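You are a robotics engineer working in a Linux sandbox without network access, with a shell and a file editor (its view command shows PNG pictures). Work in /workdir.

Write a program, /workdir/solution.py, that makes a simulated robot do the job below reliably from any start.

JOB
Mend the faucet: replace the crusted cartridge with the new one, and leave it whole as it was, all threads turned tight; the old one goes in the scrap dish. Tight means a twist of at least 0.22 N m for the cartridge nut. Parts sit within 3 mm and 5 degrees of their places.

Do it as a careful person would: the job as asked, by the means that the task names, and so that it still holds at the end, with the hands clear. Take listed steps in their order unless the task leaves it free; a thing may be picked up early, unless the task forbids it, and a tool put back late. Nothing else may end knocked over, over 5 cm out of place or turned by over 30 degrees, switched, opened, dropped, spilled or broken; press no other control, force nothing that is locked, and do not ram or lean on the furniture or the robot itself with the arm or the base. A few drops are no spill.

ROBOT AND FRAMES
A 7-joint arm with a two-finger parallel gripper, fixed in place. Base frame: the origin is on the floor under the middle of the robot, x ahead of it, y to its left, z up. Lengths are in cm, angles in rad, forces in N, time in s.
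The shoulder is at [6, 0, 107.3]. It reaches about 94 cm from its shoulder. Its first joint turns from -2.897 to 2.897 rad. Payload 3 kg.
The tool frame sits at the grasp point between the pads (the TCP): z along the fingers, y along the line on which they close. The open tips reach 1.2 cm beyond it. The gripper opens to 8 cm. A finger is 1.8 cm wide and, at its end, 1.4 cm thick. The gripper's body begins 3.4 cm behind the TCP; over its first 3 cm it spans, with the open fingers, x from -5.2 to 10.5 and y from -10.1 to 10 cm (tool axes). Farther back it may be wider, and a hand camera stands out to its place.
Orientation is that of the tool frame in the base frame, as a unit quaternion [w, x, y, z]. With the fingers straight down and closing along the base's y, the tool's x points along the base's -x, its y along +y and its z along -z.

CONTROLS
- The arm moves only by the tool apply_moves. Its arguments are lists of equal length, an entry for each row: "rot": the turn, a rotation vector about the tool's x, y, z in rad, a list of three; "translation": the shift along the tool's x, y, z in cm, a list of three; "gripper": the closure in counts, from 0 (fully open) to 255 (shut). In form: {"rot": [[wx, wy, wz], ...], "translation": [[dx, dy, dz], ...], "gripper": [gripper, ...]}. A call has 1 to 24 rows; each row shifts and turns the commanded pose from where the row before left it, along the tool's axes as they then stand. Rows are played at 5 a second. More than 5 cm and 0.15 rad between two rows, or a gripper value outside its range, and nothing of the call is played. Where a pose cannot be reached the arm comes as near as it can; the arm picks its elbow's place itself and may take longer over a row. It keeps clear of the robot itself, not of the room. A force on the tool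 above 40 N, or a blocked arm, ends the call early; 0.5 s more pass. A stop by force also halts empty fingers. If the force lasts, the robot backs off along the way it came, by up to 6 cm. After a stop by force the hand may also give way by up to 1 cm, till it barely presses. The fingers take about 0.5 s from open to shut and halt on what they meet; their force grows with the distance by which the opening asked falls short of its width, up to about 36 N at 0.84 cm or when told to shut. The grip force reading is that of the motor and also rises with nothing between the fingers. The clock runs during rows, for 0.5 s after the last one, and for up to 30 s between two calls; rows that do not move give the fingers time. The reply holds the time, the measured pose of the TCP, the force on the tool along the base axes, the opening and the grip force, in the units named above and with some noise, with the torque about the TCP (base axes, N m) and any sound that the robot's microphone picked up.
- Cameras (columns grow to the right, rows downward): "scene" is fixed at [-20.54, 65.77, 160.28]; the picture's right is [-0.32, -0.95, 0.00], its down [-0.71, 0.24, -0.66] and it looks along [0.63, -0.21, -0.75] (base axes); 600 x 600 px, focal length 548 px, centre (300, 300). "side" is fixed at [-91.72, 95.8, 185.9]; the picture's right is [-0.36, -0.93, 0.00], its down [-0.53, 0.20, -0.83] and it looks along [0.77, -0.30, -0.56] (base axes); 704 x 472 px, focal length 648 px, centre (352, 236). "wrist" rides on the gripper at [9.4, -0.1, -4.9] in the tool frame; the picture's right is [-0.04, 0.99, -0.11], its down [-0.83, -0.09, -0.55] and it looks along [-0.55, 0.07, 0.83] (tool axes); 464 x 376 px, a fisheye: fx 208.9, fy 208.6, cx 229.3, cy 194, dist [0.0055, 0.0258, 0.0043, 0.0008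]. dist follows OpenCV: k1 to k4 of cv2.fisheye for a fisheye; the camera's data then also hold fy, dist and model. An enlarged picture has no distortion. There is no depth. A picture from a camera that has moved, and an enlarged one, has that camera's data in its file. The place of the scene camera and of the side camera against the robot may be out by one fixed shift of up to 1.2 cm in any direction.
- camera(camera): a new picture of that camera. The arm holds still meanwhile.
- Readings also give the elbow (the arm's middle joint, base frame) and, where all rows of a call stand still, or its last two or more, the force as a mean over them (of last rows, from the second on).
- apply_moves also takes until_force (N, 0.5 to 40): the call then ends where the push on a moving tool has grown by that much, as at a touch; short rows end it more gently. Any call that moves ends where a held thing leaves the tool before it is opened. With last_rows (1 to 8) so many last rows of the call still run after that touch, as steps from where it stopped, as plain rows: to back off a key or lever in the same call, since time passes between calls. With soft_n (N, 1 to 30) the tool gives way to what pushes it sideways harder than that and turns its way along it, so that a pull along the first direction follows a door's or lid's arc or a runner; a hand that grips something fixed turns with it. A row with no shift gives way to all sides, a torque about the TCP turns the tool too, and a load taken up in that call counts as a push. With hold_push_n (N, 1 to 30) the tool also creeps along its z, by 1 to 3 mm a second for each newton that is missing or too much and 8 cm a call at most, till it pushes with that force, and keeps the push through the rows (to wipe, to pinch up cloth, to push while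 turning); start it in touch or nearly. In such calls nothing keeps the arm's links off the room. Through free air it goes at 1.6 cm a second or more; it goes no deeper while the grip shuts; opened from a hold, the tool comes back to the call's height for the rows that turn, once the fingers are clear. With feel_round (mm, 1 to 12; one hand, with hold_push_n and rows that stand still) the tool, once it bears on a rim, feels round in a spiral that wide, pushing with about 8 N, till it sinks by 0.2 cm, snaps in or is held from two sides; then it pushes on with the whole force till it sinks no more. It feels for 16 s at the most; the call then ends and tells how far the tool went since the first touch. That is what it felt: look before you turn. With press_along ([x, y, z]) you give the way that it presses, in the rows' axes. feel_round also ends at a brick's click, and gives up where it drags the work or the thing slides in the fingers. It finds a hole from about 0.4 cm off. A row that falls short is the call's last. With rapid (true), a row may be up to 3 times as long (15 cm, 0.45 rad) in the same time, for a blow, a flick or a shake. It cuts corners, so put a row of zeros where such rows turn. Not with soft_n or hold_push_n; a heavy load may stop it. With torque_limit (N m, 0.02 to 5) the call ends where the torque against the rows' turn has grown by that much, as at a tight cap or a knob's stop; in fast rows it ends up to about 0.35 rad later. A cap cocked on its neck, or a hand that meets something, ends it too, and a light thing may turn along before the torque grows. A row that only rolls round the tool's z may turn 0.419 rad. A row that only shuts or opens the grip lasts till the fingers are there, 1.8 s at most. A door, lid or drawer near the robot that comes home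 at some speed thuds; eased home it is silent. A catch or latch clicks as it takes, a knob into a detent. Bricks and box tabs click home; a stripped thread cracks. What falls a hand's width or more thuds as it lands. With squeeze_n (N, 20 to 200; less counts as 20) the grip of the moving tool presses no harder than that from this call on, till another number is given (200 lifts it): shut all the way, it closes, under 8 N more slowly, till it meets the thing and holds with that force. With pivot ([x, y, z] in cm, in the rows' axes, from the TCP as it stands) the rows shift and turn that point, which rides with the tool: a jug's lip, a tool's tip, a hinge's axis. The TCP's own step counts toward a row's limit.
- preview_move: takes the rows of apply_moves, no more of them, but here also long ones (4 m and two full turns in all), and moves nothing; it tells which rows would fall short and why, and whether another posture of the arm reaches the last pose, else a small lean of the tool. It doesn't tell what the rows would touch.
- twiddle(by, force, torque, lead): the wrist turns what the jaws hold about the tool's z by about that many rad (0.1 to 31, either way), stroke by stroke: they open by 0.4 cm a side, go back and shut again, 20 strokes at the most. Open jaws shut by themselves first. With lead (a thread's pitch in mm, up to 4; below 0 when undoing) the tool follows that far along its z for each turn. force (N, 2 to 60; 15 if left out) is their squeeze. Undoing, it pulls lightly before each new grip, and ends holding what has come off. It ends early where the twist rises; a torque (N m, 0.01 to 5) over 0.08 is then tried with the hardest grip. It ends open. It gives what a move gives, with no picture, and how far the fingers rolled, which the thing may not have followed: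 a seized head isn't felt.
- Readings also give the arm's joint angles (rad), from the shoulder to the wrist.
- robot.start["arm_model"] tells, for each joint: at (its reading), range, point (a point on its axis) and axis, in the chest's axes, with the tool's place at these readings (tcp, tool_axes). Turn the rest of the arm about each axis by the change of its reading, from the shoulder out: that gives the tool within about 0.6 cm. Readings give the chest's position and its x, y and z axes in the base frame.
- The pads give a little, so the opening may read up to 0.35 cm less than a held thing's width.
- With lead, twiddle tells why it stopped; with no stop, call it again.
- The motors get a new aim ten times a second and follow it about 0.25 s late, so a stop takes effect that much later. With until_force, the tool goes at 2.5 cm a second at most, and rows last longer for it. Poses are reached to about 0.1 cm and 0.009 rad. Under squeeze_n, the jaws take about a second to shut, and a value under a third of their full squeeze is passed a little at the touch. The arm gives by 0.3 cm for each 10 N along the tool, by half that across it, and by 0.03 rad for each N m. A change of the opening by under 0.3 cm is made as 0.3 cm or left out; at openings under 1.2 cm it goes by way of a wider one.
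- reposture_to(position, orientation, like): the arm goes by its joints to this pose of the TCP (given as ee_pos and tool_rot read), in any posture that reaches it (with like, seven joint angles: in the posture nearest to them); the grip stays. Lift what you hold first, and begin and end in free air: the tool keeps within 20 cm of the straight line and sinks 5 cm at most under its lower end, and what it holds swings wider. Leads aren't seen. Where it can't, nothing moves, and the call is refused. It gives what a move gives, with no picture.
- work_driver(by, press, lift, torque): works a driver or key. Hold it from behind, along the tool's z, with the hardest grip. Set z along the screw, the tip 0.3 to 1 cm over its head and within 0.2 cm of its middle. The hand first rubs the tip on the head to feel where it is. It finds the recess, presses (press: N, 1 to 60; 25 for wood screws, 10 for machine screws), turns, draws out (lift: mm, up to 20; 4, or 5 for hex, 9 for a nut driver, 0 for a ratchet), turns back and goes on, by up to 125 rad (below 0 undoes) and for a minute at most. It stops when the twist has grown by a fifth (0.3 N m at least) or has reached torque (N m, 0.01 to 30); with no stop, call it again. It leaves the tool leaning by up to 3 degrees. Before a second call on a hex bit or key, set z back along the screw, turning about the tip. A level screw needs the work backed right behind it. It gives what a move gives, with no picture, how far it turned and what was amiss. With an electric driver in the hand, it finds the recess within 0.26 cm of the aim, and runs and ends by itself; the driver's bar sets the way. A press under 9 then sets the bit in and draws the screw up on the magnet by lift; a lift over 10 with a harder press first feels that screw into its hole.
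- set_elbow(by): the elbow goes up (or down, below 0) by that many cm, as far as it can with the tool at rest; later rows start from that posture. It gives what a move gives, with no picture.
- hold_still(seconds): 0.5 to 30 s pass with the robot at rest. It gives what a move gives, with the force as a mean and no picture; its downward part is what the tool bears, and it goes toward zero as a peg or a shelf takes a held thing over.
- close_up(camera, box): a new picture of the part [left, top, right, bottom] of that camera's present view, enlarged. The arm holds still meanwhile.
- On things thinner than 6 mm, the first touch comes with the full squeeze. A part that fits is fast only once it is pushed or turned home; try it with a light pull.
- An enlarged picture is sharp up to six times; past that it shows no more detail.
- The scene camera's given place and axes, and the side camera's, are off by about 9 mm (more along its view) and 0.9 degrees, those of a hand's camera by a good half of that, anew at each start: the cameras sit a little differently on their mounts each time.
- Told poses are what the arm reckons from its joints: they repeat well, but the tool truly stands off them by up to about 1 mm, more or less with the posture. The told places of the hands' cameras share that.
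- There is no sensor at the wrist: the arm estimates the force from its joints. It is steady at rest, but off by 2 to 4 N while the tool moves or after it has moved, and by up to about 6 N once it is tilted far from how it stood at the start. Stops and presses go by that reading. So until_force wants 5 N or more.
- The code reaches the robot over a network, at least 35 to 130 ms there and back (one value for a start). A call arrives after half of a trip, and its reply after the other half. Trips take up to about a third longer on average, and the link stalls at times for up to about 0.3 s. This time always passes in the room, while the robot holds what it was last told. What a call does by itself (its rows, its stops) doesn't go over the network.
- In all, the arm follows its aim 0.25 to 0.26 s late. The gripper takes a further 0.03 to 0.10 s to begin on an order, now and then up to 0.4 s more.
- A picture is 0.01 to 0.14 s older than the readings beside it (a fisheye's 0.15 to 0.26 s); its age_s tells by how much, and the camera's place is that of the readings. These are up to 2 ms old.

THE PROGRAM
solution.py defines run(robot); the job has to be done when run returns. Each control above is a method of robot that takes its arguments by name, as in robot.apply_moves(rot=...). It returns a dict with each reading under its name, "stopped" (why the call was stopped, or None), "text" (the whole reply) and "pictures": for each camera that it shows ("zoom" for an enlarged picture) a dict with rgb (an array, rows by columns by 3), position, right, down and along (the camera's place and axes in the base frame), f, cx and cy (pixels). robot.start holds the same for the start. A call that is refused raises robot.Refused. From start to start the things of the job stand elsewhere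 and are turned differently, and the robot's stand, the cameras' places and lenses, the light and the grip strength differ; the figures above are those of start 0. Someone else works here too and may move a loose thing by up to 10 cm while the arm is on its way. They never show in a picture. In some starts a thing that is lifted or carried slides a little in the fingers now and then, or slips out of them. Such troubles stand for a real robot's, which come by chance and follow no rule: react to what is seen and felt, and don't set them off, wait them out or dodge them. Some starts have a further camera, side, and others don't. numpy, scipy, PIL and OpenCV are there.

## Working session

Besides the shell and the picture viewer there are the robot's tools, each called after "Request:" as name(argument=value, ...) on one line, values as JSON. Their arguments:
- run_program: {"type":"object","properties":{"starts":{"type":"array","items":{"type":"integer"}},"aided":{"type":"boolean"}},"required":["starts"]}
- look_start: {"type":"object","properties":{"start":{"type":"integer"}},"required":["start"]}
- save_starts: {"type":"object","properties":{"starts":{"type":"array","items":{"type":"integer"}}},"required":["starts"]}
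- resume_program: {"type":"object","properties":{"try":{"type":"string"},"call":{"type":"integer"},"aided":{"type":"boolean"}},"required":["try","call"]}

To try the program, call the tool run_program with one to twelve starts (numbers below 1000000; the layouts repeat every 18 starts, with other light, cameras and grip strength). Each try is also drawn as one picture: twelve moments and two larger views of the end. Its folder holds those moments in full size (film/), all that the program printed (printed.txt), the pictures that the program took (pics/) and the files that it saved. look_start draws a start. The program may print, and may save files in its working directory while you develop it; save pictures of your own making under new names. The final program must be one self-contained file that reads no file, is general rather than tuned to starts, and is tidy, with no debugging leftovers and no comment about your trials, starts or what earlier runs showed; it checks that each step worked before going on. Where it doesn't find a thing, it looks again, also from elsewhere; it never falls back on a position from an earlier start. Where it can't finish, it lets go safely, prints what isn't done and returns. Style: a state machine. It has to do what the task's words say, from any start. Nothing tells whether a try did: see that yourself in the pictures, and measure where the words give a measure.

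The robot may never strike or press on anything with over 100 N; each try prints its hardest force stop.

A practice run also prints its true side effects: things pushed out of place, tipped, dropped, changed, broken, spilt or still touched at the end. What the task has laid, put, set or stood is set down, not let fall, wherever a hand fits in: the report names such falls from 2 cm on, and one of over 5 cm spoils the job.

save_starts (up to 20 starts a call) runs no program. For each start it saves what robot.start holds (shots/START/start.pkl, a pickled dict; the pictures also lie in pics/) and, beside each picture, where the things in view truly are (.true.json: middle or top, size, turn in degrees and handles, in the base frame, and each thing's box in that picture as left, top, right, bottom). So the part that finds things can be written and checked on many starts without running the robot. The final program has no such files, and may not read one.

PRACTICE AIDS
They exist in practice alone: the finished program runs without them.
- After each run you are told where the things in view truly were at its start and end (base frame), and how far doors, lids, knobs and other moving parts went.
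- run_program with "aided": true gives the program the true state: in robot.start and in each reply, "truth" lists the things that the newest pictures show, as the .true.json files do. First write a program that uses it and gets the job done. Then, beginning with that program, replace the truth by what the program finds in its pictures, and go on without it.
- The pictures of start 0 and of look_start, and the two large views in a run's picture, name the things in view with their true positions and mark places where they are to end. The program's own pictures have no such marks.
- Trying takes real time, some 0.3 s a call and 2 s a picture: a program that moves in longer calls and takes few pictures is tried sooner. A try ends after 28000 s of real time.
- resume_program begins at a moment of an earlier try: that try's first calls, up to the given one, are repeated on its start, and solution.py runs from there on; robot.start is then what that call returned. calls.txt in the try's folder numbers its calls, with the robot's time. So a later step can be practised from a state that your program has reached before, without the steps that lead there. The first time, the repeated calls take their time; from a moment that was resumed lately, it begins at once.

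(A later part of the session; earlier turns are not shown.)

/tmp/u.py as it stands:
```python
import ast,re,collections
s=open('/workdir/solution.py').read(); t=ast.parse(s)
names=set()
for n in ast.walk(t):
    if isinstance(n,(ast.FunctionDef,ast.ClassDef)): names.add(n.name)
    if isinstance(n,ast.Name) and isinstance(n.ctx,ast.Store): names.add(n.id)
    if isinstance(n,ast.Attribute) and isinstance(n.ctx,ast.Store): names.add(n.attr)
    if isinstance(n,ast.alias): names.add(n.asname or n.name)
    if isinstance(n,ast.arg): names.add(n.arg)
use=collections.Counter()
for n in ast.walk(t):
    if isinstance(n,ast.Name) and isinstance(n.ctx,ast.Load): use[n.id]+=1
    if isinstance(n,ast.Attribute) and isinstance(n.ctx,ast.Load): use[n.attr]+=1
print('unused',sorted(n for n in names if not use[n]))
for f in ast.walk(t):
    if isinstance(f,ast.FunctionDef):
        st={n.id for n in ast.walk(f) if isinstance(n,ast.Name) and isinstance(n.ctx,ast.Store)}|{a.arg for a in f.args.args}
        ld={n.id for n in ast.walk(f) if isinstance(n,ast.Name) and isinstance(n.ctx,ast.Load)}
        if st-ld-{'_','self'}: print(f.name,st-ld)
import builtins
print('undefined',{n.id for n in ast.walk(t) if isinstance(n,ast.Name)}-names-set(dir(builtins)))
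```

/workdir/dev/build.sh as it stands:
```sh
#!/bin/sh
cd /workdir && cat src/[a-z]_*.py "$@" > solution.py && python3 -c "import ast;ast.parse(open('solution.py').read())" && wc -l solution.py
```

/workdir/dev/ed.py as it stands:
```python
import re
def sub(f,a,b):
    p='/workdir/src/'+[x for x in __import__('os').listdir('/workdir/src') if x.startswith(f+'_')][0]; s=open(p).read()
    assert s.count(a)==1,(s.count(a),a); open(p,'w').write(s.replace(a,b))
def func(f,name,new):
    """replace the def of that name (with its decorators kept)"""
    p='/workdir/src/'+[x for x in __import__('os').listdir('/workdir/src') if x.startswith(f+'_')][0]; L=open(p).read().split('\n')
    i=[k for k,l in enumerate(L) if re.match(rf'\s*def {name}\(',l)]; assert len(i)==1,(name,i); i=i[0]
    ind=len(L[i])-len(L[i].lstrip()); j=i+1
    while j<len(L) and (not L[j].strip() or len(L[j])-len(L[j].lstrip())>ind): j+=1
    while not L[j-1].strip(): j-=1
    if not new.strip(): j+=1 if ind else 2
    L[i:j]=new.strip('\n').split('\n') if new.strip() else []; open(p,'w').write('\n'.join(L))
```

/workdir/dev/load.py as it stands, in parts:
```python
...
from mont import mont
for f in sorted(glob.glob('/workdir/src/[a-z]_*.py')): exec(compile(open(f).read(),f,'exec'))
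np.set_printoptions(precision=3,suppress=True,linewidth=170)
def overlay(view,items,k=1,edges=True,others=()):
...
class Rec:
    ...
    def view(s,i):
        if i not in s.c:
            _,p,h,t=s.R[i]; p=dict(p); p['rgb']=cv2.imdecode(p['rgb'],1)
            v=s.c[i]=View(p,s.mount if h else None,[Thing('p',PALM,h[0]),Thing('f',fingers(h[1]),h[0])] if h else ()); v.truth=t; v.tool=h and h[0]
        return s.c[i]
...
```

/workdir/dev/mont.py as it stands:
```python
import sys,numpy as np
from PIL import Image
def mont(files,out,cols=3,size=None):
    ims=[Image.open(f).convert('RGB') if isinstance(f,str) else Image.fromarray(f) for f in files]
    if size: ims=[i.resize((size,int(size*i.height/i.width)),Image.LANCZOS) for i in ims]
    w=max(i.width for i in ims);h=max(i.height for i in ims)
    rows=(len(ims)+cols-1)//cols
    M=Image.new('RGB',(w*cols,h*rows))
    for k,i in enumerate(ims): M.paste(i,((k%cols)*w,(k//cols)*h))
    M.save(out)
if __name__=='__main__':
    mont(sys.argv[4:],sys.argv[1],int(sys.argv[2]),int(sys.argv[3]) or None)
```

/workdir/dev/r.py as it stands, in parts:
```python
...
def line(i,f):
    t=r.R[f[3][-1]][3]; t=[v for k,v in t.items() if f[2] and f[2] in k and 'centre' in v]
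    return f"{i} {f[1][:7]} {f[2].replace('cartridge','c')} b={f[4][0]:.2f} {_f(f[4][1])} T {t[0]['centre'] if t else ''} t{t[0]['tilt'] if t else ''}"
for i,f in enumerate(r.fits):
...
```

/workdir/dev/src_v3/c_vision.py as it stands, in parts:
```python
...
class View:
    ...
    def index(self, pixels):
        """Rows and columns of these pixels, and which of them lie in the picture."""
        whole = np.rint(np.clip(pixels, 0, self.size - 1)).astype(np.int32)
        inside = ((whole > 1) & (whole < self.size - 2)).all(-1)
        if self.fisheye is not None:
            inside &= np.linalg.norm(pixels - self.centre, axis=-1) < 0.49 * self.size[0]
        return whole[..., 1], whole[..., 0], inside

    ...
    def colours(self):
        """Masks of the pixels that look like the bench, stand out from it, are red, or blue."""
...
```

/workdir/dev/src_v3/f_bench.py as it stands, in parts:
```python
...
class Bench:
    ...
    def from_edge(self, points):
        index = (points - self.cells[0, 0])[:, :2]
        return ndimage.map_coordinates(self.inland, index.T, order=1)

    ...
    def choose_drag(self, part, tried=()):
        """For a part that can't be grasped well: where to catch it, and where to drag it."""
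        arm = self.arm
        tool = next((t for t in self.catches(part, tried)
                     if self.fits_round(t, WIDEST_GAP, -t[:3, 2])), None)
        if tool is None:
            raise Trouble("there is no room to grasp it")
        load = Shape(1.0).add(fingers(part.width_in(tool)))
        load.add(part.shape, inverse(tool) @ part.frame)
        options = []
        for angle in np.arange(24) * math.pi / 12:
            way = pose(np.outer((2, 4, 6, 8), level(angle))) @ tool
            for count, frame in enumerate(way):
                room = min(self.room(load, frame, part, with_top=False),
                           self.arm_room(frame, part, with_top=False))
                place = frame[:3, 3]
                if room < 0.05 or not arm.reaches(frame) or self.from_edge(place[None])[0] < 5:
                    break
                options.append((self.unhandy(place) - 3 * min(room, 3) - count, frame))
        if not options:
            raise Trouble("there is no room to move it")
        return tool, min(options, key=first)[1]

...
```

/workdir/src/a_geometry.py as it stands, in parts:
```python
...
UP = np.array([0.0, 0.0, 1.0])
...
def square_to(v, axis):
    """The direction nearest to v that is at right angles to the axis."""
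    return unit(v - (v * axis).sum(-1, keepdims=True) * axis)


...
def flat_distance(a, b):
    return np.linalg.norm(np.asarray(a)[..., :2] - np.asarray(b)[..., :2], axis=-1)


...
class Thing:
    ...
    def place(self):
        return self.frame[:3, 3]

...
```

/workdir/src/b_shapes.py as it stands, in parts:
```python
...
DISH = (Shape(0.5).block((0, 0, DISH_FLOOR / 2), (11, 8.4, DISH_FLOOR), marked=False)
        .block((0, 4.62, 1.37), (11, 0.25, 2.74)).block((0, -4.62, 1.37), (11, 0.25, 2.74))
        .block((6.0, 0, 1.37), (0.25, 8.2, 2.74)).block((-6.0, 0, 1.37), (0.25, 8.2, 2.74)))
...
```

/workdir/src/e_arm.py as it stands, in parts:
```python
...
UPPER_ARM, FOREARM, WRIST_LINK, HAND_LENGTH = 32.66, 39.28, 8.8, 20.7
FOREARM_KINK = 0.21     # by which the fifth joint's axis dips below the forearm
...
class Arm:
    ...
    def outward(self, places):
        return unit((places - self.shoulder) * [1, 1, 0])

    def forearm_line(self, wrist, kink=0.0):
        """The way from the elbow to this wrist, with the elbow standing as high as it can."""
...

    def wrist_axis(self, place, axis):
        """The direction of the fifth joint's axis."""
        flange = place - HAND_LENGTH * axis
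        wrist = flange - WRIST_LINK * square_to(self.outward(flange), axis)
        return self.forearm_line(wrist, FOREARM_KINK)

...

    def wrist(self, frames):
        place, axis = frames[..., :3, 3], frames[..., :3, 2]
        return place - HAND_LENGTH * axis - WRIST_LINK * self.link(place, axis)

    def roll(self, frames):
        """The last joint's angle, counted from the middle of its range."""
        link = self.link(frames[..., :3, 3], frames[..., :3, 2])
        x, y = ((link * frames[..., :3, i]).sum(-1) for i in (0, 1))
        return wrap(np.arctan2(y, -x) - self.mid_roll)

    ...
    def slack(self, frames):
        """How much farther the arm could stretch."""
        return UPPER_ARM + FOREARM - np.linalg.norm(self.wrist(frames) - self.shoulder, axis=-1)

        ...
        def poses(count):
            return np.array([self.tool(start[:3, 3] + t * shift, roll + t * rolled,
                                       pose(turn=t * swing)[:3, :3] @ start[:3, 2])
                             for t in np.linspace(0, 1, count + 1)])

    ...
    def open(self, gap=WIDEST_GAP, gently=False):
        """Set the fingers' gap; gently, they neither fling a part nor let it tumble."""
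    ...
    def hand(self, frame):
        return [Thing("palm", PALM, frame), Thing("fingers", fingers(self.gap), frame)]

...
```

```bash
cd /workdir && head -8 runs/062_start189/printed.txt; dev/build.sh; awk 'length>100' solution.py; python3 /tmp/u.py; cat dev/t9.py; echo -----; cat dev/t10.py; echo ----; cat dev/x6.py; echo ----; cat dev/x4.py
```

```text
[0.325, 0.405, 0.236, 2.239, -2.07, -0.333, 1.272] [38.82 37.48 86.95] True -0.10001037397189505
[0.333, -0.175, -0.009, 2.14, 0.0, 1.178, -0.787] [ 53.42  15.97 112.02] False None
r61 lean0.95 flex0.54 j3 0.02 j5 0.96 j6 1.25/1.23 roll -0.40 err +0.12 
r77 lean0.32 flex0.89 j3 -0.39 j5 0.01 j6 1.19/1.22 roll 0.20 err -0.16 
r46 lean0.49 flex0.94 j3 -0.36 j5 0.17 j6 1.22/1.22 roll 2.50 err -0.06 
r83 lean0.49 flex0.58 j3 -0.13 j5 0.64 j6 0.77/0.73 roll 2.44 err -0.00 
r61 lean0.83 flex0.91 j3 -0.40 j5 -0.14 j6 1.74/1.79 roll 2.17 err -0.17 
r38 lean0.34 flex0.74 j3 -0.30 j5 -0.27 j6 0.85/0.86 roll 1.83 err -0.02 
2014 solution.py
unused ['_', 'approach', 'check_stem', 'drag', 'give_up', 'grip', 'make_room', 'measure', 'next_step', 'press', 'release', 'scrap', 'seek', 'survey', 'tighten', 'unscrew', 'verify', 'withdraw']
undefined set()
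exec(open('/workdir/dev/load.py').read())
class Rb: pass
rb=Rb(); rb.start=pickle.load(open('/workdir/shots/0/start.pkl','rb'))
rng=np.random.default_rng(int(sys.argv[1]))
runs=[f'044_start{k}' for k in range(112,124)]
import collections; tally=collections.Counter()
for run in runs[int(sys.argv[1])%2::2]:
    r=Rec(run); fits=[f for f in r.fits if f[2].startswith('crust')]
    if not fits: continue
    f=fits[0]; arm=Arm(rb); b=Bench(arm,f[5]['faucet body'],f[6])
    for t in (b.lever,b.shroud,b.nut,b.old,b.new,b.dish,b.leaflet): t.frame=f[5][t.name]
    b.map_top([r.pic(i) for i in (1,2,3)])
    for k in range(int(sys.argv[2])):
        for t in (b.lever,b.shroud,b.nut,b.old,b.new): t.frame=f[5][t.name]
        part=[b.lever,b.shroud,b.nut,b.new,b.new][rng.integers(5)]; part.frame=None
        while True:
            place=b.body.place+np.r_[rng.normal(size=2)*13,0]
            faces=list(resting_frames(part,place,b.height)); q=rng.integers(len(faces))
            if part is b.new and q==2: continue
            fr=faces[q][rng.integers(len(faces[q]))]
            if b.room(part.shape,fr,with_top=False)>0 and b.from_edge(fr[None,:3,3])[0]>2 and placed(inverse(b.leaflet.frame),fr[None,:3,3])[0,1]<0: break
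        part.frame=fr; res='loop'; t0=time.time(); rel=placed(inverse(b.body.frame),part.middle[None])[0]
        for it in range(8):
            g,h=b.choose_grasp(part,True)
            if g is not None: res='ok' if it==0 else 'ok after detour'; break
            n=b.neighbour(part)
            if n is not None: n.frame=None; continue
            try: s,e=b.choose_drag(part)
            except Trouble as e: res=str(e); break
            part.frame=e@inverse(s)@part.frame
        tally[res]+=1
        if not res.startswith('ok'): print(run,part.name,'face',q,'rel',rel[:2].round(1),'reach',round(flat_distance(part.middle,arm.shoulder)),{t.name:round(t.distance(part.skin).min(),1) for t in b.things(part) if t.distance(part.skin).min()<5},res,it,flush=True)
print(tally)
-----
exec(open('/workdir/dev/load.py').read())
class Rb: pass
rb=Rb(); rb.start=pickle.load(open('/workdir/shots/0/start.pkl','rb'))
r=Rec('053_start140'); f=[f for f in r.fits if f[2].startswith('new')][0]; arm=Arm(rb); b=Bench(arm,f[5]['faucet body'],f[6])
for t in (b.lever,b.shroud,b.nut,b.old,b.dish,b.leaflet): t.frame=f[5][t.name]
b.map_top([r.pic(i) for i in (1,2,3)]); p=b.new
out=level(math.radians(53.8))
def test(fr):
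    p.frame=fr; t0=time.time()
    for it in range(4):
        if b.choose_grasp(p,True)[0] is not None: return str(it)
        try: s,e=b.choose_drag(p)
        except Trouble as e: return 'g' if 'grasp' in str(e) else 'm'
        p.frame=e@inverse(s)@p.frame
    return 'L'
for R in (89,90,90.7,91.2,92,93):
    c=b.below(arm.shoulder+R*out)
    print(R,'edge',b.from_edge(c[None]).round(),'standing',test(pose(c)),'lying',''.join(test(pose(c+1.75*UP,(a+math.radians(53.8))*UP)@pose(turn=(0,math.pi/2,0))@pose(-3.39*UP)) for a in np.radians(np.arange(0,360,15))),flush=True)
----

# ======== righting test: tumble each parked cover a few times ========
_travel=Job.travel; _rng=np.random.default_rng(); _cnt={}; _arm=[True]
_ver=Job.verify
def _v(j):
    part=j.part; n=len(j.steps); s=_ver(j)
    if len(j.steps)<n:
        _arm[0]=True
        if _t.time()-_T0>1100 or part is j.bench.old: return State.WITHDRAW
        if _cnt.get(part.name,0)<(4 if part is j.bench.lever else 2): j.steps.insert(0,(part,Goal.BENCH))
    return s
Job.verify=_v
_sd=Job.set_down
def _s(j,tool):
    arm=j.arm
    if not _arm[0]: return _sd(j,tool)
    _arm[0]=False; _cnt[j.part.name]=_cnt.get(j.part.name,0)+1
    mid=raised(tool,7 if j.part is j.bench.lever else 3)
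    for _ in range(60):
        g=mid@pose(turn=_rng.uniform(-2,2)*UP)@pose(turn=(_rng.choice([-1,1])*_rng.uniform(.6,.9),0,0) if j.part is j.bench.lever else (0,_rng.uniform(1.0,1.3),0))
        if arm.reaches(g) and j.bench.arm_room(g,j.part)>.5: j.travel(g); break
    arm.open(); arm.back_off(5); arm.move(raised(tool,12)); arm.shut(28)
    raise Dropped('TEST let go')
Job.set_down=_s
def print(*a,**k):
    s=str(a[0])
    if s.startswith('calls') or 'nowhere' in s: _print(*a,**k)
----

# ======== recovery test: let go of parts on purpose ========
_travel=Job.travel; _done=set(); _rng=[None]; _plan=[]
def _tr(j,goal):
    arm=j.arm
    if _rng[0] is None:
        _rng[0]=np.random.default_rng(int(abs(j.bench.body.place[0])*1000)); _plan.extend(_rng[0].choice(np.arange(1,9),3,replace=False))
    r=_rng[0]
    if arm.holding and len(j.steps) in _plan and len(j.steps) not in _done:
        _done.add(len(j.steps))
        t=r.uniform(.35,.65); p=(1-t)*arm.aim[:3,3]+t*goal[:3,3]; p[2]=j.bench.height+12
        mid=arm.aim.copy(); mid[:3,3]=p; mid=at_height(mid,j.bench.clear_level(mid,p[2],Shape(1.).add(j.part.shape,j.in_hand),j.part)); _travel(j,mid)
        for _ in range(20):
            g=mid@pose(turn=(0,r.uniform(-.8,.9),0))
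            if arm.reaches(g) and j.bench.arm_room(g,j.part)>2: arm.move(g); break
        arm.open(); arm.move(mid); arm.shut(28)
        raise Dropped('TEST let go')
    return _travel(j,goal)
Job.travel=_tr
def print(*a,**k):
    s=str(a[0])
    if s.startswith('calls') or 'mended' in s: _print(*a,**k)
```

```bash
cd /workdir && export OMP_NUM_THREADS=1; (timeout 560 python3 dev/t9.py 1 25 > /tmp/t9a.txt 2>&1; ) & timeout 560 python3 dev/t10.py; wait; cat /tmp/t9a.txt
```

```text
89 edge [28.] standing 0 lying 11L222L3L300000L322L1111
90 edge [29.] standing 1 lying L223LLLgg110011ggLLg3322
90.7 edge [29.] standing 1 lying LL3LgLLggL21011LgggggL33
91.2 edge [30.] standing g lying L23LgggggLLL022LgggggLLL
92 edge [30.] standing g lying LLLggggggggLLLgggggggggL
93 edge [31.] standing g lying gggggggggggggggggggggggg
044_start113 lever face 3 rel [9.8 8.1] reach 74 {'faucet body': np.float64(2.3), 'scrap dish': np.float64(4.8), 'leaflet': np.float64(2.1)} loop 7
044_start115 new cartridge face 0 rel [-49.3   0.8] reach 92 {} there is no room to grasp it 0
044_start115 cartridge nut face 0 rel [11.2  1.1] reach 54 {'faucet body': np.float64(1.3)} there is no room to grasp it 0
044_start119 new cartridge face 1 rel [-29.8  14.4] reach 92 {} loop 7
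044_start121 shroud face 2 rel [13.9  0.5] reach 57 {'faucet body': np.float64(0.7), 'scrap dish': np.float64(3.5)} there is no room to grasp it 0
Counter({'ok': 104, 'ok after detour': 16, 'there is no room to grasp it': 3, 'loop': 2})
```

```bash
cd /workdir && sed -i "s#glob.glob('/workdir/src/\[a-z\]_\*.py')#glob.glob(__import__('os').environ.get('SRC','/workdir/src')+'/[a-z]_*.py')#" dev/load.py && grep -n SRC dev/load.py; export OMP_NUM_THREADS=1 SRC=/workdir/dev/src_v3; (timeout 560 python3 dev/t9.py 1 25 > /tmp/t9b.txt 2>&1; ) & timeout 560 python3 dev/t10.py; wait; cat /tmp/t9b.txt
```

```text
5:for f in sorted(glob.glob(__import__('os').environ.get('SRC','/workdir/src')+'/[a-z]_*.py')): exec(compile(open(f).read(),f,'exec'))
89 edge [28.] standing 0 lying 111112211100001111221111
90 edge [29.] standing 0 lying 111112221100011112221111
90.7 edge [29.] standing 1 lying 111122221110011112222111
91.2 edge [30.] standing g lying 111122ggg1100111ggggg111
92 edge [30.] standing g lying 111gggggggg111gggggggg11
93 edge [31.] standing g lying gggggggggggggggggggggggg
044_start113 lever face 3 rel [9.8 8.1] reach 74 {'faucet body': np.float64(2.3), 'scrap dish': np.float64(4.8), 'leaflet': np.float64(2.1)} loop 7
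044_start115 new cartridge face 0 rel [-49.3   0.8] reach 92 {} there is no room to grasp it 0
044_start115 cartridge nut face 0 rel [11.2  1.1] reach 54 {'faucet body': np.float64(1.3)} there is no room to grasp it 0
044_start121 shroud face 2 rel [13.9  0.5] reach 57 {'faucet body': np.float64(0.7), 'scrap dish': np.float64(3.5)} there is no room to grasp it 0
Counter({'ok': 104, 'ok after detour': 17, 'there is no room to grasp it': 3, 'loop': 1})
```

```bash
cd /workdir && python3 - <<'E'
exec(open('/workdir/dev/ed.py').read())
func('e','wrist_axis','''
    def flexion(self, place, axis):
        """How far the hand is bent down from the fifth joint's axis, and that axis."""
        flange = place - HAND_LENGTH * axis
        wrist = flange - WRIST_LINK * square_to(self.outward(flange), axis)
        forearm = self.forearm_line(wrist, FOREARM_KINK)
        return (square_to(-UP, forearm) * axis).sum(-1), forearm
''') if False else None
s=open('/workdir/src/e_arm.py').read()
a=s.index('    def wrist_axis'); b=s.index('    def wrist(self')
s=s[:a]+'''    def flexion(self, place, axis):
        """How far the hand is bent down from the fifth joint's axis, and that axis."""
        flange = place - HAND_LENGTH * axis
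        wrist = flange - WRIST_LINK * square_to(self.outward(flange), axis)
        forearm = self.forearm_line(wrist, FOREARM_KINK)
        return (square_to(-UP, forearm) * axis).sum(-1), forearm

    def link(self, place, axis):
        """The direction of the short link between the wrist and the hand."""
        flexion, forearm = self.flexion(place, axis)
        lacking = np.maximum(0, 0.25 - flexion)[..., None]
        return square_to(forearm + lacking * square_to(UP, forearm), axis)

'''+s[b:]
open('/workdir/src/e_arm.py','w').write(s)
func('e','reaches','''
    def reaches(self, frames, spare=0.3, flexion=0.1):
        """Whether the arm can take these poses. With less flexion its wrist may turn over."""
        return ((self.slack(frames) > spare)
                & (self.flexion(frames[..., :3, 3], frames[..., :3, 2])[0] > flexion)
                & (flat_distance(self.wrist(frames), self.shoulder) > 24)
                & (np.abs(self.roll(frames)) < self.roll_span - 0.22))
''')
sub('f','''                if room < 0.05 or not arm.reaches(frame) or self.from_edge(place[None])[0] < 5:
''','''                if (room < 0.05 or not arm.reaches(frame, flexion=-0.25)
                        or self.from_edge(place[None])[0] < 5):
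''')
E
export OMP_NUM_THREADS=1; (timeout 560 python3 dev/t9.py 1 25 > /tmp/t9a.txt 2>&1; ) & time timeout 560 python3 dev/t10.py; wait; cat /tmp/t9a.txt
```

```text
89 edge [28.] standing 0 lying 111112211100000112221111
90 edge [29.] standing 0 lying 1111222g11000101122g1111
90.7 edge [29.] standing 1 lying 1111222gg1100111g22g2111
91.2 edge [30.] standing g lying 1212ggggg1110111ggggg211
92 edge [30.] standing g lying 112gggggggg111gggggggg11
93 edge [31.] standing g lying gggggggggggggggggggggggg
044_start113 lever face 3 rel [9.8 8.1] reach 74 {'faucet body': np.float64(2.3), 'scrap dish': np.float64(4.8), 'leaflet': np.float64(2.1)} loop 7
044_start115 new cartridge face 0 rel [-49.3   0.8] reach 92 {} there is no room to grasp it 0
044_start115 cartridge nut face 0 rel [11.2  1.1] reach 54 {'faucet body': np.float64(1.3)} there is no room to grasp it 0
044_start119 shroud face 1 rel [ 3.6 23.5] reach 88 {'leaflet': np.float64(1.0)} there is no room to move it 0
044_start121 shroud face 2 rel [13.9  0.5] reach 57 {'faucet body': np.float64(0.7), 'scrap dish': np.float64(3.5)} there is no room to grasp it 0
Counter({'ok': 104, 'ok after detour': 16, 'there is no room to grasp it': 3, 'loop': 1, 'there is no room to move it': 1})
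real	0m54.810s
user	0m54.138s
sys	0m0.130s
```

```bash
cd /workdir && dev/build.sh dev/tail.py dev/x6.py
```

```text
2105 solution.py
```

Request:
run_program(starts=[189,199,193,178,184,191], aided=true)

```text
start 189: the program ran to its end; ended at 2183 s after 1240 calls; force stops 0; side effects: none; picture: runs/063_start189/film.png
truly, at the start (base frame, cm): new cartridge middle [24.9, 79.1, 77.5], turned -1.0 degrees; faucet shroud middle [34.7, 62.3, 82.5], turned -41.0 degrees; faucet lever middle [37.4, 59.9, 85.8], turned -41.0 degrees; faucet scrap top [63.8, 50.0, 74.5], turned -72.0 degrees
truly, at the end (base frame, cm): new cartridge middle [24.9, 79.1, 77.5], turned -1.0 degrees; cartridge nut middle [65.9, 35.0, 75.3], turned 134.0 degrees; faucet shroud middle [-0.1, 72.1, 75.9], turned 34.0 degrees; faucet lever middle [50.4, 37.6, 75.5], turned 55.0 degrees; crusted cartridge middle [63.1, 47.8, 76.1], turned -110.0 degrees; faucet scrap top [62.4, 51.3, 74.5], turned -20.0 degrees; scrap dish middle [62.4, 51.3, 75.6], turned -20.0 degrees
calls 1240 pics 242 real 1701

start 199: the program ran to its end; ended at 1737 s after 1028 calls; force stops 0; side effects: none; picture: runs/063_start199/film.png
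truly, at the start (base frame, cm): new cartridge middle [45.3, 21.9, 77.1], turned -180.0 degrees; faucet shroud middle [57.5, 9.1, 82.0], turned -97.0 degrees; faucet lever middle [57.0, 5.5, 85.4], turned -97.0 degrees; faucet scrap top [45.3, -12.7, 74.1], turned -76.0 degrees; scrap dish middle [45.3, -12.7, 75.1], turned -76.0 degrees
truly, at the end (base frame, cm): new cartridge middle [45.3, 21.9, 77.1], turned -180.0 degrees; cartridge nut middle [38.3, -27.8, 74.9], turned -117.0 degrees; faucet shroud middle [67.6, -29.5, 75.5], turned -162.0 degrees; faucet lever middle [63.0, 32.9, 75.1], turned -114.0 degrees; crusted cartridge middle [44.2, 7.6, 75.4], turned -7.0 degrees; faucet scrap top [45.2, -12.6, 74.1], turned -77.0 degrees; scrap dish middle [45.2, -12.6, 75.1], turned -77.0 degrees; leaflet middle [80.6, 8.5, 86.8], turned -100.0 degrees
calls 1028 pics 184 real 1242

start 193: the program ran to its end; ended at 565 s after 322 calls; force stops 0; side effects: none; picture: runs/063_start193/film.png
truly, at the start (base frame, cm): new cartridge middle [4.2, 51.7, 77.0], turned 100.0 degrees; faucet shroud middle [16.5, 59.7, 81.9], turned -32.0 degrees; faucet lever middle [19.5, 57.8, 85.2], turned -32.0 degrees; faucet scrap top [26.9, 39.5, 74.2], turned -46.0 degrees; scrap dish middle [26.9, 39.5, 75.2], turned -46.0 degrees
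truly, at the end (base frame, cm): new cartridge middle [4.2, 51.7, 77.0], turned 100.0 degrees; faucet shroud middle [16.5, 59.7, 81.9], turned -32.0 degrees; faucet lever middle [3.7, 72.8, 75.1], turned 56.0 degrees; crusted cartridge middle [16.4, 59.6, 82.4], turned -32.0 degrees; faucet scrap top [26.9, 39.5, 74.2], turned -46.0 degrees; leaflet middle [34.8, 72.0, 87.4], turned -25.0 degrees
calls 322 pics 61 real 429

start 178: the program ran to its end; ended at 1643 s after 907 calls; force stops 1, the hardest at 40 N; side effects: none; picture: runs/063_start178/film.png
truly, at the start (base frame, cm): new cartridge middle [31.4, 75.5, 76.9], turned -117.0 degrees; faucet shroud middle [34.6, 46.2, 81.9], turned -48.0 degrees; faucet lever middle [37.1, 43.5, 85.4], turned -48.0 degrees; faucet scrap top [62.2, 20.0, 73.9], turned -68.0 degrees; scrap dish middle [62.2, 20.0, 74.9], turned -68.0 degrees
truly, at the end (base frame, cm): new cartridge middle [31.4, 75.5, 76.9], turned -117.0 degrees; cartridge nut middle [37.8, 25.7, 74.7], turned -108.0 degrees; faucet shroud middle [49.5, 11.2, 75.3], turned -165.0 degrees; faucet lever middle [8.0, 54.9, 74.9], turned -141.0 degrees; crusted cartridge middle [62.3, 21.5, 75.7], turned 50.0 degrees; faucet scrap top [62.4, 19.7, 73.9], turned -68.0 degrees; scrap dish middle [62.4, 19.7, 74.9], turned -68.0 degrees; leaflet middle [64.6, 53.9, 86.7], turned -68.0 degrees
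calls 907 pics 160 real 1179

start 184: the program ran to its end; ended at 1147 s after 650 calls; force stops 0; side effects: none; picture: runs/063_start184/film.png
truly, at the start (base frame, cm): new cartridge middle [9.5, 64.8, 76.5], turned 90.0 degrees; faucet shroud middle [20.8, 52.5, 81.3], turned -36.0 degrees; faucet lever middle [23.6, 50.5, 84.5], turned -36.0 degrees; faucet scrap top [33.2, 29.5, 73.7], turned -47.0 degrees
truly, at the end (base frame, cm): new cartridge middle [9.5, 64.8, 76.5], turned 89.0 degrees; faucet shroud middle [20.8, 52.5, 81.3], turned -36.0 degrees; faucet lever middle [0.5, 66.9, 74.6], turned -55.0 degrees; crusted cartridge middle [20.7, 52.4, 81.8], turned -36.0 degrees; faucet scrap top [33.2, 29.5, 73.7], turned -47.0 degrees
calls 650 pics 123 real 780

start 191: the program ran to its end; ended at 1677 s after 934 calls; force stops 0; side effects: none; picture: runs/063_start191/film.png
truly, at the start (base frame, cm): new cartridge middle [44.5, 75.4, 78.0], turned 2.0 degrees; faucet shroud middle [61.6, 36.8, 82.7], turned -76.0 degrees; faucet lever middle [62.4, 33.4, 85.9], turned -76.0 degrees; faucet scrap top [57.8, 6.1, 75.3], turned -57.0 degrees
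truly, at the end (base frame, cm): new cartridge middle [44.5, 75.4, 78.0], turned 2.0 degrees; cartridge nut middle [44.2, 66.5, 76.0], turned 107.0 degrees; faucet shroud middle [77.6, 16.6, 76.5], turned 175.0 degrees; faucet lever middle [76.6, -0.8, 76.2], turned -134.0 degrees; crusted cartridge middle [57.9, 8.8, 76.9], turned -74.0 degrees; faucet scrap top [57.8, 6.1, 75.3], turned -57.0 degrees; scrap dish middle [57.8, 6.1, 76.4], turned -57.0 degrees
calls 934 pics 168 real 1183
```

```bash
cd /workdir && cp dev/clean_v3.py solution.py; for r in runs/063_*; do echo "== $r"; grep '!!' $r/log.txt | sort | uniq -c | sort -rn | cut -c1-150; grep -c UNTWIST $r/log.txt; done; cat dev/v.sh; echo; grep -E '^[A-Z]|!!' runs/063_start193/log.txt | tail -75 | cut -c1-130
```

```text
== runs/063_start178
      9   !! Dropped('TEST let go')
      3   !! Trouble('it is not where it was')
      2   !! Trouble('there is no room to move it')
      1   !! Dropped('it slipped out of the fingers')
0
== runs/063_start184
     12   !! Trouble('the arm met something on its way')
      2   !! Trouble('the fingers met something on their way round it')
      2   !! Dropped('TEST let go')
      1   !! Trouble('it is not where it was')
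      1   !! Dropped('it slipped out of the fingers')
0
== runs/063_start189
      9   !! Trouble('the scrap dish is not to be seen')
      9   !! Dropped('TEST let go')
      5   !! Trouble('it is not where it was')
      3   !! Trouble('the dish has moved')
      1   !! Trouble("the fingers didn't close on it")
0
== runs/063_start191
      7   !! Dropped('TEST let go')
      4   !! Dropped('it slipped out of the fingers')
      3   !! Trouble('it is not where it was')
      1   !! Trouble('there is no room to move it')
      1   !! Trouble('the fingers met something on their way round it')
0
== runs/063_start193
     12   !! Trouble('the arm met something on its way')
      2   !! Trouble('it is not where it was')
      2   !! Dropped('TEST let go')
0
== runs/063_start199
     12   !! Trouble('it met something on the way down')
      8   !! Dropped('TEST let go')
      4   !! Trouble('it is not where it was')
      3   !! Dropped('it slipped out of the fingers')
0
#!/bin/sh
# v.sh RUN FROM_REGEX NLINES [all]
awk "/$2/{f=1} f" /workdir/runs/$1/log.txt | { if [ -z "$4" ]; then grep -v "^      "; else cat; fi; } | grep -v "search<best.*b=0.[0-4]" | sed -e 's/j7=.*cy=[-0-9.None]*//; s/apply_m t=//; s/ n=[0-9]* [0-9.]*s / /; s/^ *//; s/search<//' | cut -c1-135 | head -$3

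SURVEY n=0
MEASURE n=11
NEXT_STEP n=33 lever (16.59,59.71,83.85) y-31.9 t0.0 TRUE (16.49,59.68,83.8) y-32.0 t0
APPROACH n=33 lever (16.59,59.71,83.85) y-31.9 t0.0 TRUE (16.49,59.68,83.8) y-32.0 t0
GRIP n=39 lever (16.53,59.77,83.75) y-32.0 t0.4 TRUE (16.49,59.68,83.8) y-32.0 t0
LIFT n=41 lever (16.53,59.77,83.75) y-32.0 t0.4 TRUE (16.49,59.68,83.8) y-32.0 t0
PARK n=45 lever (16.62,59.76,86.78) y-31.5 t2.5 TRUE (16.59,59.78,86.8) y-32.0 t0
  !! Dropped('TEST let go')
SEEK n=56 lever (46.57,42.21,85.75) y-99.4 t0.1 TRUE (49.20,34.80,72.5) y-82.0 t90
VERIFY n=101 lever (47.38,38.09,75.73) y-80.9 t90.2 TRUE (49.20,34.80,72.5) y-82.0 t90
APPROACH n=101 lever (47.38,38.09,75.73) y-80.9 t90.2 TRUE (49.20,34.80,72.5) y-82.0 t90
GRIP n=110 lever (47.24,38.08,75.73) y-80.3 t90.2 TRUE (49.20,34.80,72.5) y-81.0 t90
LIFT n=112 lever (47.24,38.08,75.73) y-80.3 t90.2 TRUE (49.30,34.90,72.5) y-81.0 t91
PARK n=115 lever (47.28,38.15,77.76) y-80.1 t90.3 TRUE (49.30,34.90,74.6) y-81.0 t91
RELEASE n=123 lever (54.13,47.07,74.49) y39.9 t11.6 TRUE (56.80,49.60,73.8) y40.0 t12
  !! Trouble('it is not where it was')
SEEK n=129 lever (54.13,47.07,74.49) y39.9 t11.6 TRUE (54.28,47.60,73.8) y61.0 t0
VERIFY n=146 lever (54.39,47.61,73.79) y60.9 t0.4 TRUE (54.28,47.60,73.8) y61.0 t0
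NEXT_STEP n=146 lever (54.39,47.61,73.79) y60.9 t0.4 TRUE (54.28,47.60,73.8) y61.0 t0
APPROACH n=146 lever (54.39,47.61,73.79) y60.9 t0.4 TRUE (54.28,47.60,73.8) y61.0 t0
GRIP n=156 lever (54.43,47.62,73.79) y61.0 t0.4 TRUE (54.28,47.60,73.8) y61.0 t0
LIFT n=158 lever (54.43,47.62,73.79) y61.0 t0.4 TRUE (54.38,47.60,73.8) y61.0 t0
PARK n=161 lever (54.39,47.57,75.74) y61.1 t0.4 TRUE (54.28,47.60,75.7) y61.0 t0
  !! Dropped('TEST let go')
SEEK n=172 lever (54.08,47.14,85.70) y60.5 t0.3 TRUE (51.90,54.20,73.8) y48.0 t180
VERIFY n=188 lever (49.55,51.58,76.46) y47.9 t179.3 TRUE (51.90,54.20,73.8) y48.0 t180
APPROACH n=188 lever (49.55,51.58,76.46) y47.9 t179.3 TRUE (51.90,54.20,73.8) y48.0 t180
  !! Trouble('the arm met something on its way')
SEEK n=191 lever (49.55,51.58,76.46) y47.9 t179.3 TRUE (51.90,54.20,73.8) y48.0 t180
VERIFY n=207 lever (49.55,51.62,76.45) y48.3 t179.9 TRUE (51.90,54.20,73.8) y48.0 t180
APPROACH n=207 lever (49.55,51.62,76.45) y48.3 t179.9 TRUE (51.90,54.20,73.8) y48.0 t180
GRIP n=219 lever (49.60,51.54,76.45) y48.5 t179.9 TRUE (51.80,54.20,73.8) y49.0 t180
LIFT n=221 lever (49.60,51.54,76.45) y48.5 t179.9 TRUE (51.70,54.30,73.6) y50.0 t179
PARK n=224 lever (49.33,52.05,78.44) y48.2 t178.4 TRUE (51.80,54.30,75.6) y50.0 t179
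RELEASE n=233 lever (0.20,69.94,76.90) y89.2 t101.6 TRUE (2.10,73.20,72.6) y91.0 t104
SEEK n=239 lever (-0.41,69.95,76.90) y85.6 t101.6 TRUE (1.40,73.30,72.5) y89.0 t90
VERIFY n=280 lever (0.00,69.88,75.79) y88.5 t89.6 TRUE (1.40,73.30,72.5) y89.0 t90
APPROACH n=280 lever (0.00,69.88,75.79) y88.5 t89.6 TRUE (1.40,73.30,72.5) y89.0 t90
GRIP n=290 lever (-0.29,69.95,75.79) y86.0 t89.6 TRUE (1.40,73.30,72.5) y88.0 t90
LIFT n=292 lever (-0.29,69.95,75.79) y86.0 t89.6 TRUE (1.40,73.30,72.6) y88.0 t90
PARK n=295 lever (-0.10,70.00,77.87) y87.0 t95.9 TRUE (1.40,73.30,74.5) y88.0 t90
RELEASE n=302 lever (1.28,69.75,74.60) y80.9 t17.6 TRUE (2.30,73.10,73.9) y81.0 t12
  !! Trouble('it is not where it was')
SEEK n=308 lever (1.28,69.75,74.60) y80.9 t17.6 TRUE (1.71,69.86,73.8) y56.0 t0
  !! Trouble('the arm met something on its way')
SEEK n=312 lever (1.28,69.75,74.60) y80.9 t17.6 TRUE (1.71,69.86,73.8) y56.0 t0
  !! Trouble('the arm met something on its way')
SEEK n=313 lever (1.28,69.75,74.60) y80.9 t17.6 TRUE (1.71,69.86,73.8) y56.0 t0
  !! Trouble('the arm met something on its way')
SEEK n=314 lever (1.28,69.75,74.60) y80.9 t17.6 TRUE (1.71,69.86,73.8) y56.0 t0
  !! Trouble('the arm met something on its way')
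SEEK n=315 lever (1.28,69.75,74.60) y80.9 t17.6 TRUE (1.71,69.86,73.8) y56.0 t0
  !! Trouble('the arm met something on its way')
SEEK n=316 lever (1.28,69.75,74.60) y80.9 t17.6 TRUE (1.71,69.86,73.8) y56.0 t0
  !! Trouble('the arm met something on its way')
SEEK n=317 lever (1.28,69.75,74.60) y80.9 t17.6 TRUE (1.71,69.86,73.8) y56.0 t0
  !! Trouble('the arm met something on its way')
SEEK n=318 lever (1.28,69.75,74.60) y80.9 t17.6 TRUE (1.71,69.86,73.8) y56.0 t0
  !! Trouble('the arm met something on its way')
SEEK n=319 lever (1.28,69.75,74.60) y80.9 t17.6 TRUE (1.71,69.86,73.8) y56.0 t0
  !! Trouble('the arm met something on its way')
SEEK n=320 lever (1.28,69.75,74.60) y80.9 t17.6 TRUE (1.71,69.86,73.8) y56.0 t0
  !! Trouble('the arm met something on its way')
GIVE_UP n=321 lever (1.28,69.75,74.60) y80.9 t17.6 TRUE (1.71,69.86,73.8) y56.0 t0
WITHDRAW n=321 lever (1.28,69.75,74.60) y80.9 t17.6 TRUE (1.71,69.86,73.8) y56.0 t0
  !! Trouble('the arm met something on its way')
```

```bash
cd /workdir && f() { sed -e 's/cy=[-0-9.None]*//; s/apply_m t=//; s/^ *//' | cut -c1-200; }; grep -E '^ +(18[7-9]|19[0-2]|30[7-9]|31[0-4]) ' runs/063_start193/log.txt | f; echo; grep -B3 -m4 'met something on its way' runs/063_start184/log.txt | f; echo; grep -B8 -m2 'on the way down' runs/063_start199/log.txt | f; echo; grep -B4 -m3 -E 'dish is not|dish has' runs/063_start189/log.txt | f
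```

```text
189 334.6 n=24  p=[52.42, 50.31, 86.74] F=[-1.2, -0.2, 1.4] Mz=0.01 gap=8.0 j7=-0.038 j3=0.237    
190 337.0 n=9  p=[49.57, 51.6, 86.73] F=[-0.8, 0.4, 2.6] Mz=0.05 gap=8.0 j7=0.864 j3=0.192    
191 340.7 n=13 {'until_force': 10} p=[49.55, 51.54, 80.36] F=[-0.8, 0.9, 2.5] Mz=0.12 gap=8.0 j7=0.798 j3=0.168    stopped in row 13: the force on the tool changed by as much as was ask
192 342.6 n=7  p=[52.93, 49.3, 83.2] F=[-1.0, 1.1, 1.5] Mz=0.0 gap=8.0 j7=0.822 j3=0.152    
309 552.8 n=7  p=[-5.06, 69.64, 84.59] F=[-0.2, 0.3, -1.1] Mz=-0.22 gap=8.0 j7=-0.958 j3=-0.291    
312 555.8 n=6  p=[-5.08, 69.7, 94.64] F=[0.1, 1.1, 0.0] Mz=-0.24 gap=8.0 j7=-1.007 j3=-0.171    stopped in row 6: the arm was blocked (arm near the robot's body); the
313 556.8 n=7  p=[-5.48, 69.66, 94.71] F=[0.1, 1.1, 0.1] Mz=-0.38 gap=8.0 j7=-1.009 j3=-0.168    stopped in row 3: the arm was blocked (arm near the robot's body); the
314 557.7 n=7  p=[-5.56, 69.66, 94.77] F=[0.8, 1.7, -0.5] Mz=-0.44 gap=8.0 j7=-1.009 j3=-0.166    stopped in row 2: the arm was blocked (arm near the robot's body); the

636 1134.1 n=7  p=[-8.32, 69.52, 84.22] F=[1.0, -2.4, 1.8] Mz=0.35 gap=7.96 j7=-0.897 j3=-0.204    
search<on_a_finger pic123 b=0.15 (-8.59,67.55,83.22) y-84.8 t19.1 n=16 0.5s TRUE (-1.51,69.77,73.3) y-55.0 t0
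639 1136.9 n=5  p=[-8.24, 69.65, 91.4] F=[0.2, -1.2, 3.6] Mz=0.34 gap=7.96 j7=-0.932 j3=-0.089    stopped in row 4: the arm was blocked (arm near the robot's body); the
!! Trouble('the arm met something on its way')
SEEK n=639 lever (-2.12,69.97,74.04) y-78.1 t17.0 TRUE (-1.51,69.77,73.3) y-55.0 t0
640 1138.0 n=7  p=[-8.87, 69.52, 91.69] F=[1.9, -0.8, 1.7] Mz=0.16 gap=7.96 j7=-0.935 j3=-0.084    stopped in row 3: the arm was blocked (arm near the robot's body); the
!! Trouble('the arm met something on its way')
SEEK n=640 lever (-2.12,69.97,74.04) y-78.1 t17.0 TRUE (-1.51,69.77,73.3) y-55.0 t0
641 1138.9 n=7  p=[-8.91, 69.54, 91.73] F=[2.4, -1.2, 2.5] Mz=0.28 gap=7.96 j7=-0.937 j3=-0.084    stopped in row 2: the arm was blocked (arm near the robot's body); the
!! Trouble('the arm met something on its way')
SEEK n=641 lever (-2.12,69.97,74.04) y-78.1 t17.0 TRUE (-1.51,69.77,73.3) y-55.0 t0
642 1139.8 n=7  p=[-9.0, 69.52, 91.81] F=[2.0, -1.0, 1.8] Mz=0.26 gap=7.96 j7=-0.937 j3=-0.082    stopped in row 2: the arm was blocked (arm near the robot's body); the
!! Trouble('the arm met something on its way')

search<inspect_grip pic160 b=0.87 (41.77,-11.01,77.23) y-139.4 t89.8 n=16 0.1s TRUE (43.80,-13.80,75.1) y-140.0 t90
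SCRAP n=911 crusted cartridge (41.77,-11.01,77.23) y-139.4 t89.8 TRUE (43.80,-13.80,75.1) y-140.0 t90
912 1602.7 n=3  p=[45.71, -15.75, 81.05] F=[-2.1, 2.1, 0.3] Mz=-0.05 gap=1.04 j7=-2.697 j3=-0.106    
913 1605.2 n=10  p=[43.18, -16.38, 81.74] F=[-0.9, 2.0, 0.0] Mz=-0.17 gap=1.04 j7=-1.614 j3=-0.314    
914 1606.0 n=1 {'until_force': 10} p=[43.13, -16.49, 81.82] F=[-2.5, 1.0, 1.1] Mz=-0.2 gap=1.04 j7=-1.607 j3=-0.318    
search<find_dish pic161 b=0.71 (45.32,-12.50,73.60) y103.4 t0.0 n=720 0.5s TRUE (44.50,-14.00,79.6) y150.0 t90
917 1609.9 n=7 {'until_force': 8} p=[43.06, -16.45, 77.77] F=[-2.7, -0.5, 0.4] Mz=-0.15 gap=1.04 j7=-1.751 j3=-0.222    
918 1611.1 n=20 {'until_force': 6} p=[43.2, -16.46, 77.74] F=[-2.4, -1.1, 2.6] Mz=-0.17 gap=1.04 j7=-1.749 j3=-0.222    stopped in row 3: the force on the tool changed by as much as was aske
!! Trouble('it met something on the way down')
--
search<inspect_grip pic162 b=0.64 (46.26,-11.10,77.66) y151.0 t89.5 n=16 0.1s TRUE (44.40,-14.00,75.5) y150.0 t90
SCRAP n=920 crusted cartridge (46.28,-11.07,77.68) y150.1 t90.0 TRUE (44.40,-14.00,75.5) y150.0 t90
921 1613.7 n=3  p=[43.05, -16.45, 81.76] F=[-1.2, 1.4, 0.5] Mz=-0.04 gap=1.04 j7=-1.627 j3=-0.358    
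922 1614.5 n=1  p=[43.14, -16.32, 81.75] F=[-1.2, 1.6, 1.3] Mz=-0.03 gap=1.04 j7=-1.621 j3=-0.354    
923 1615.2 n=1 {'until_force': 10} p=[43.13, -16.31, 81.83] F=[-1.0, 1.2, 0.6] Mz=-0.06 gap=1.04 j7=-1.642 j3=-0.347    
search<find_dish pic163 b=0.71 (45.37,-12.54,73.60) y103.6 t0.0 n=720 0.5s TRUE (44.50,-13.80,79.8) y-35.0 t90
926 1619.0 n=7 {'until_force': 8} p=[43.16, -16.26, 77.79] F=[0.3, -0.2, 2.2] Mz=-0.17 gap=0.82 j7=-1.747 j3=-0.213    
927 1620.1 n=20 {'until_force': 6} p=[43.16, -16.26, 77.75] F=[-0.6, -0.4, 4.5] Mz=-0.16 gap=0.82 j7=-1.747 j3=-0.211    stopped in row 2: the force on the tool changed by as much as was aske
!! Trouble('it met something on the way down')

908 1634.1 n=1 {'until_force': 10} p=[53.57, 39.87, 108.09] F=[-0.9, 0.1, 0.4] Mz=0.01 gap=3.76 j7=-0.766 j3=0.127    
911 1639.6 n=17  p=[41.5, 57.94, 108.07] F=[-0.4, 0.9, 0.2] Mz=0.05 gap=3.76 j7=1.616 j3=0.014    
912 1640.4 n=1 {'until_force': 10} p=[41.51, 57.83, 108.14] F=[-0.1, 1.2, -0.2] Mz=0.09 gap=3.76 j7=1.62 j3=0.012    
search<find_dish pic163 b=0.22 (37.61,1.35,74.07) y84.0 t0.0 n=720 1.5s TRUE (41.70,57.50,105.3) y62.0 t85
!! Trouble('the scrap dish is not to be seen')
--
944 1693.5 n=1 {'until_force': 10} p=[53.43, 39.9, 108.1] F=[0.1, 0.3, -0.8] Mz=0.08 gap=3.72 j7=-0.724 j3=0.367    
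947 1699.3 n=17  p=[41.39, 57.93, 108.11] F=[-0.7, -0.2, -1.1] Mz=0.09 gap=3.72 j7=1.667 j3=0.208    
948 1700.1 n=1 {'until_force': 10} p=[41.52, 57.82, 108.06] F=[-1.7, 1.1, -0.7] Mz=0.12 gap=3.72 j7=1.662 j3=0.204    
search<find_dish pic172 b=0.27 (53.93,2.66,74.07) y139.8 t0.0 n=720 1.0s TRUE (41.70,57.60,105.3) y62.0 t85
!! Trouble('the scrap dish is not to be seen')
--
953 1709.6 n=24  p=[62.96, 50.77, 82.24] F=[-1.8, 0.8, -0.8] Mz=0.16 gap=3.72 j7=-1.442 j3=0.476    
954 1710.5 n=1 {'until_force': 12} p=[62.74, 50.84, 82.28] F=[-2.1, 1.6, -1.4] Mz=0.12 gap=3.72 j7=-1.429 j3=0.478    
955 1712.1 n=1 {'until_force': 10} p=[62.76, 50.74, 82.14] F=[-1.5, 0.6, -1.1] Mz=0.04 gap=3.72 j7=-1.429 j3=0.478    
search<find_dish pic174 b=0.40 (65.16,63.61,74.07) y43.5 t0.0 n=720 0.5s TRUE (62.60,51.00,79.4) y-132.0 t91
!! Trouble('the dish has moved')
```

```bash
cd /workdir && grep -E 'find_dish' runs/063_start189/log.txt | sed 's/^ *search<find_dish//; s/n=720.*//' | paste - - | cut -c1-150 | head -30; cat > dev/t14.py <<'E'
exec(open('/workdir/dev/load.py').read())
R=Rec('063_start189'); F=[f for f in R.fits if f[1]=='find_dish' and f[2].startswith('crust')]
ims=[]
for f in F[:8]:
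    for i in f[3][:2]:
        v=R.view(i); im=overlay(v,[(DISH,f[4][1])],1,False); r=v.colours['red']; im[r^ndimage.binary_erosion(r)]=(255,255,0)
        cv2.putText(im,f'{f[4][0]:.2f}',(5,25),0,.9,(255,255,255),2); ims.append(im)
mont(ims[:12],'/tmp/d.png',4,330)
E
python3 dev/t14.py
```

```text
 pic9 b=0.50 (63.88,50.27,74.07) y108.4 t0.0 	 pic25 b=0.37 (64.08,51.86,74.07) y160.4 t0.0 
 pic63 b=0.55 (64.06,50.30,74.07) y107.5 t0.0 	 pic149 b=0.57 (63.45,50.26,74.07) y107.5 t0.0 
 pic156 b=0.38 (65.00,63.25,74.07) y42.1 t0.0 	 pic159 b=0.00 (48.72,111.64,74.07) y83.4 t0.0 
 pic161 b=0.20 (56.95,46.04,74.07) y150.9 t0.0 	 pic163 b=0.22 (37.61,1.35,74.07) y84.0 t0.0 
 pic165 b=0.37 (64.99,63.43,74.07) y42.3 t0.0 	 pic168 b=0.00 (48.93,113.55,74.07) y83.6 t0.0 
 pic170 b=0.24 (70.46,45.17,74.07) y24.1 t0.0 	 pic172 b=0.27 (53.93,2.66,74.07) y139.8 t0.0 
 pic174 b=0.40 (65.16,63.61,74.07) y43.5 t0.0 	 pic176 b=0.39 (56.88,69.28,74.07) y74.6 t0.0 
 pic179 b=0.00 (48.66,111.60,74.07) y83.6 t0.0 	 pic181 b=0.28 (67.05,43.37,74.07) y117.2 t0.0 
 pic183 b=0.22 (37.55,-0.05,74.07) y85.0 t0.0 	 pic185 b=0.41 (56.68,69.25,74.07) y75.0 t0.0 
 pic187 b=0.50 (46.98,74.54,74.07) y68.9 t0.0 	 pic189 b=0.35 (38.34,80.26,74.07) y151.7 t0.0 
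 pic192 b=0.00 (48.45,113.86,74.07) y82.3 t0.0 	 pic194 b=0.23 (50.58,51.94,74.07) y115.8 t0.0 
 pic196 b=0.17 (44.13,5.97,74.07) y49.9 t0.0 	 pic198 b=0.36 (37.93,80.40,74.07) y152.7 t0.0 
 pic201 b=0.00 (49.05,114.64,74.07) y83.6 t0.0 	 pic203 b=0.24 (76.14,42.26,74.07) y23.1 t0.0 
 pic205 b=0.23 (37.39,-0.44,74.07) y85.3 t0.0 	 pic207 b=0.33 (37.41,80.62,74.07) y153.7 t0.0 
 pic210 b=0.00 (48.12,111.11,74.07) y84.0 t0.0 	 pic212 b=0.23 (57.70,48.54,74.07) y119.6 t0.0 
 pic214 b=0.18 (46.65,6.77,74.07) y51.7 t0.0 	 pic216 b=0.32 (37.36,80.57,74.07) y154.4 t0.0 
 pic219 b=0.00 (50.49,118.34,74.07) y67.3 t0.0 	 pic221 b=0.25 (58.20,48.89,74.07) y118.2 t0.0 
 pic223 b=0.16 (43.15,19.20,74.07) y53.7 t0.0 	 pic225 b=0.31 (37.49,81.35,74.07) y144.7 t0.0 
 pic228 b=0.00 (48.13,111.79,74.07) y83.9 t0.0 	 pic230 b=0.27 (62.57,41.75,74.07) y117.5 t0.0 
 pic232 b=0.23 (37.35,1.39,74.07) y86.3 t0.0 	 pic234 b=0.32 (37.04,80.82,74.07) y154.2 t0.0 
 pic237 b=0.00 (49.10,114.99,74.07) y83.4 t0.0 	 pic239 b=0.17 (67.21,53.12,74.07) y119.0 t0.0 
 pic241 b=0.15 (57.44,19.17,74.07) y50.9 t0.0 	
```

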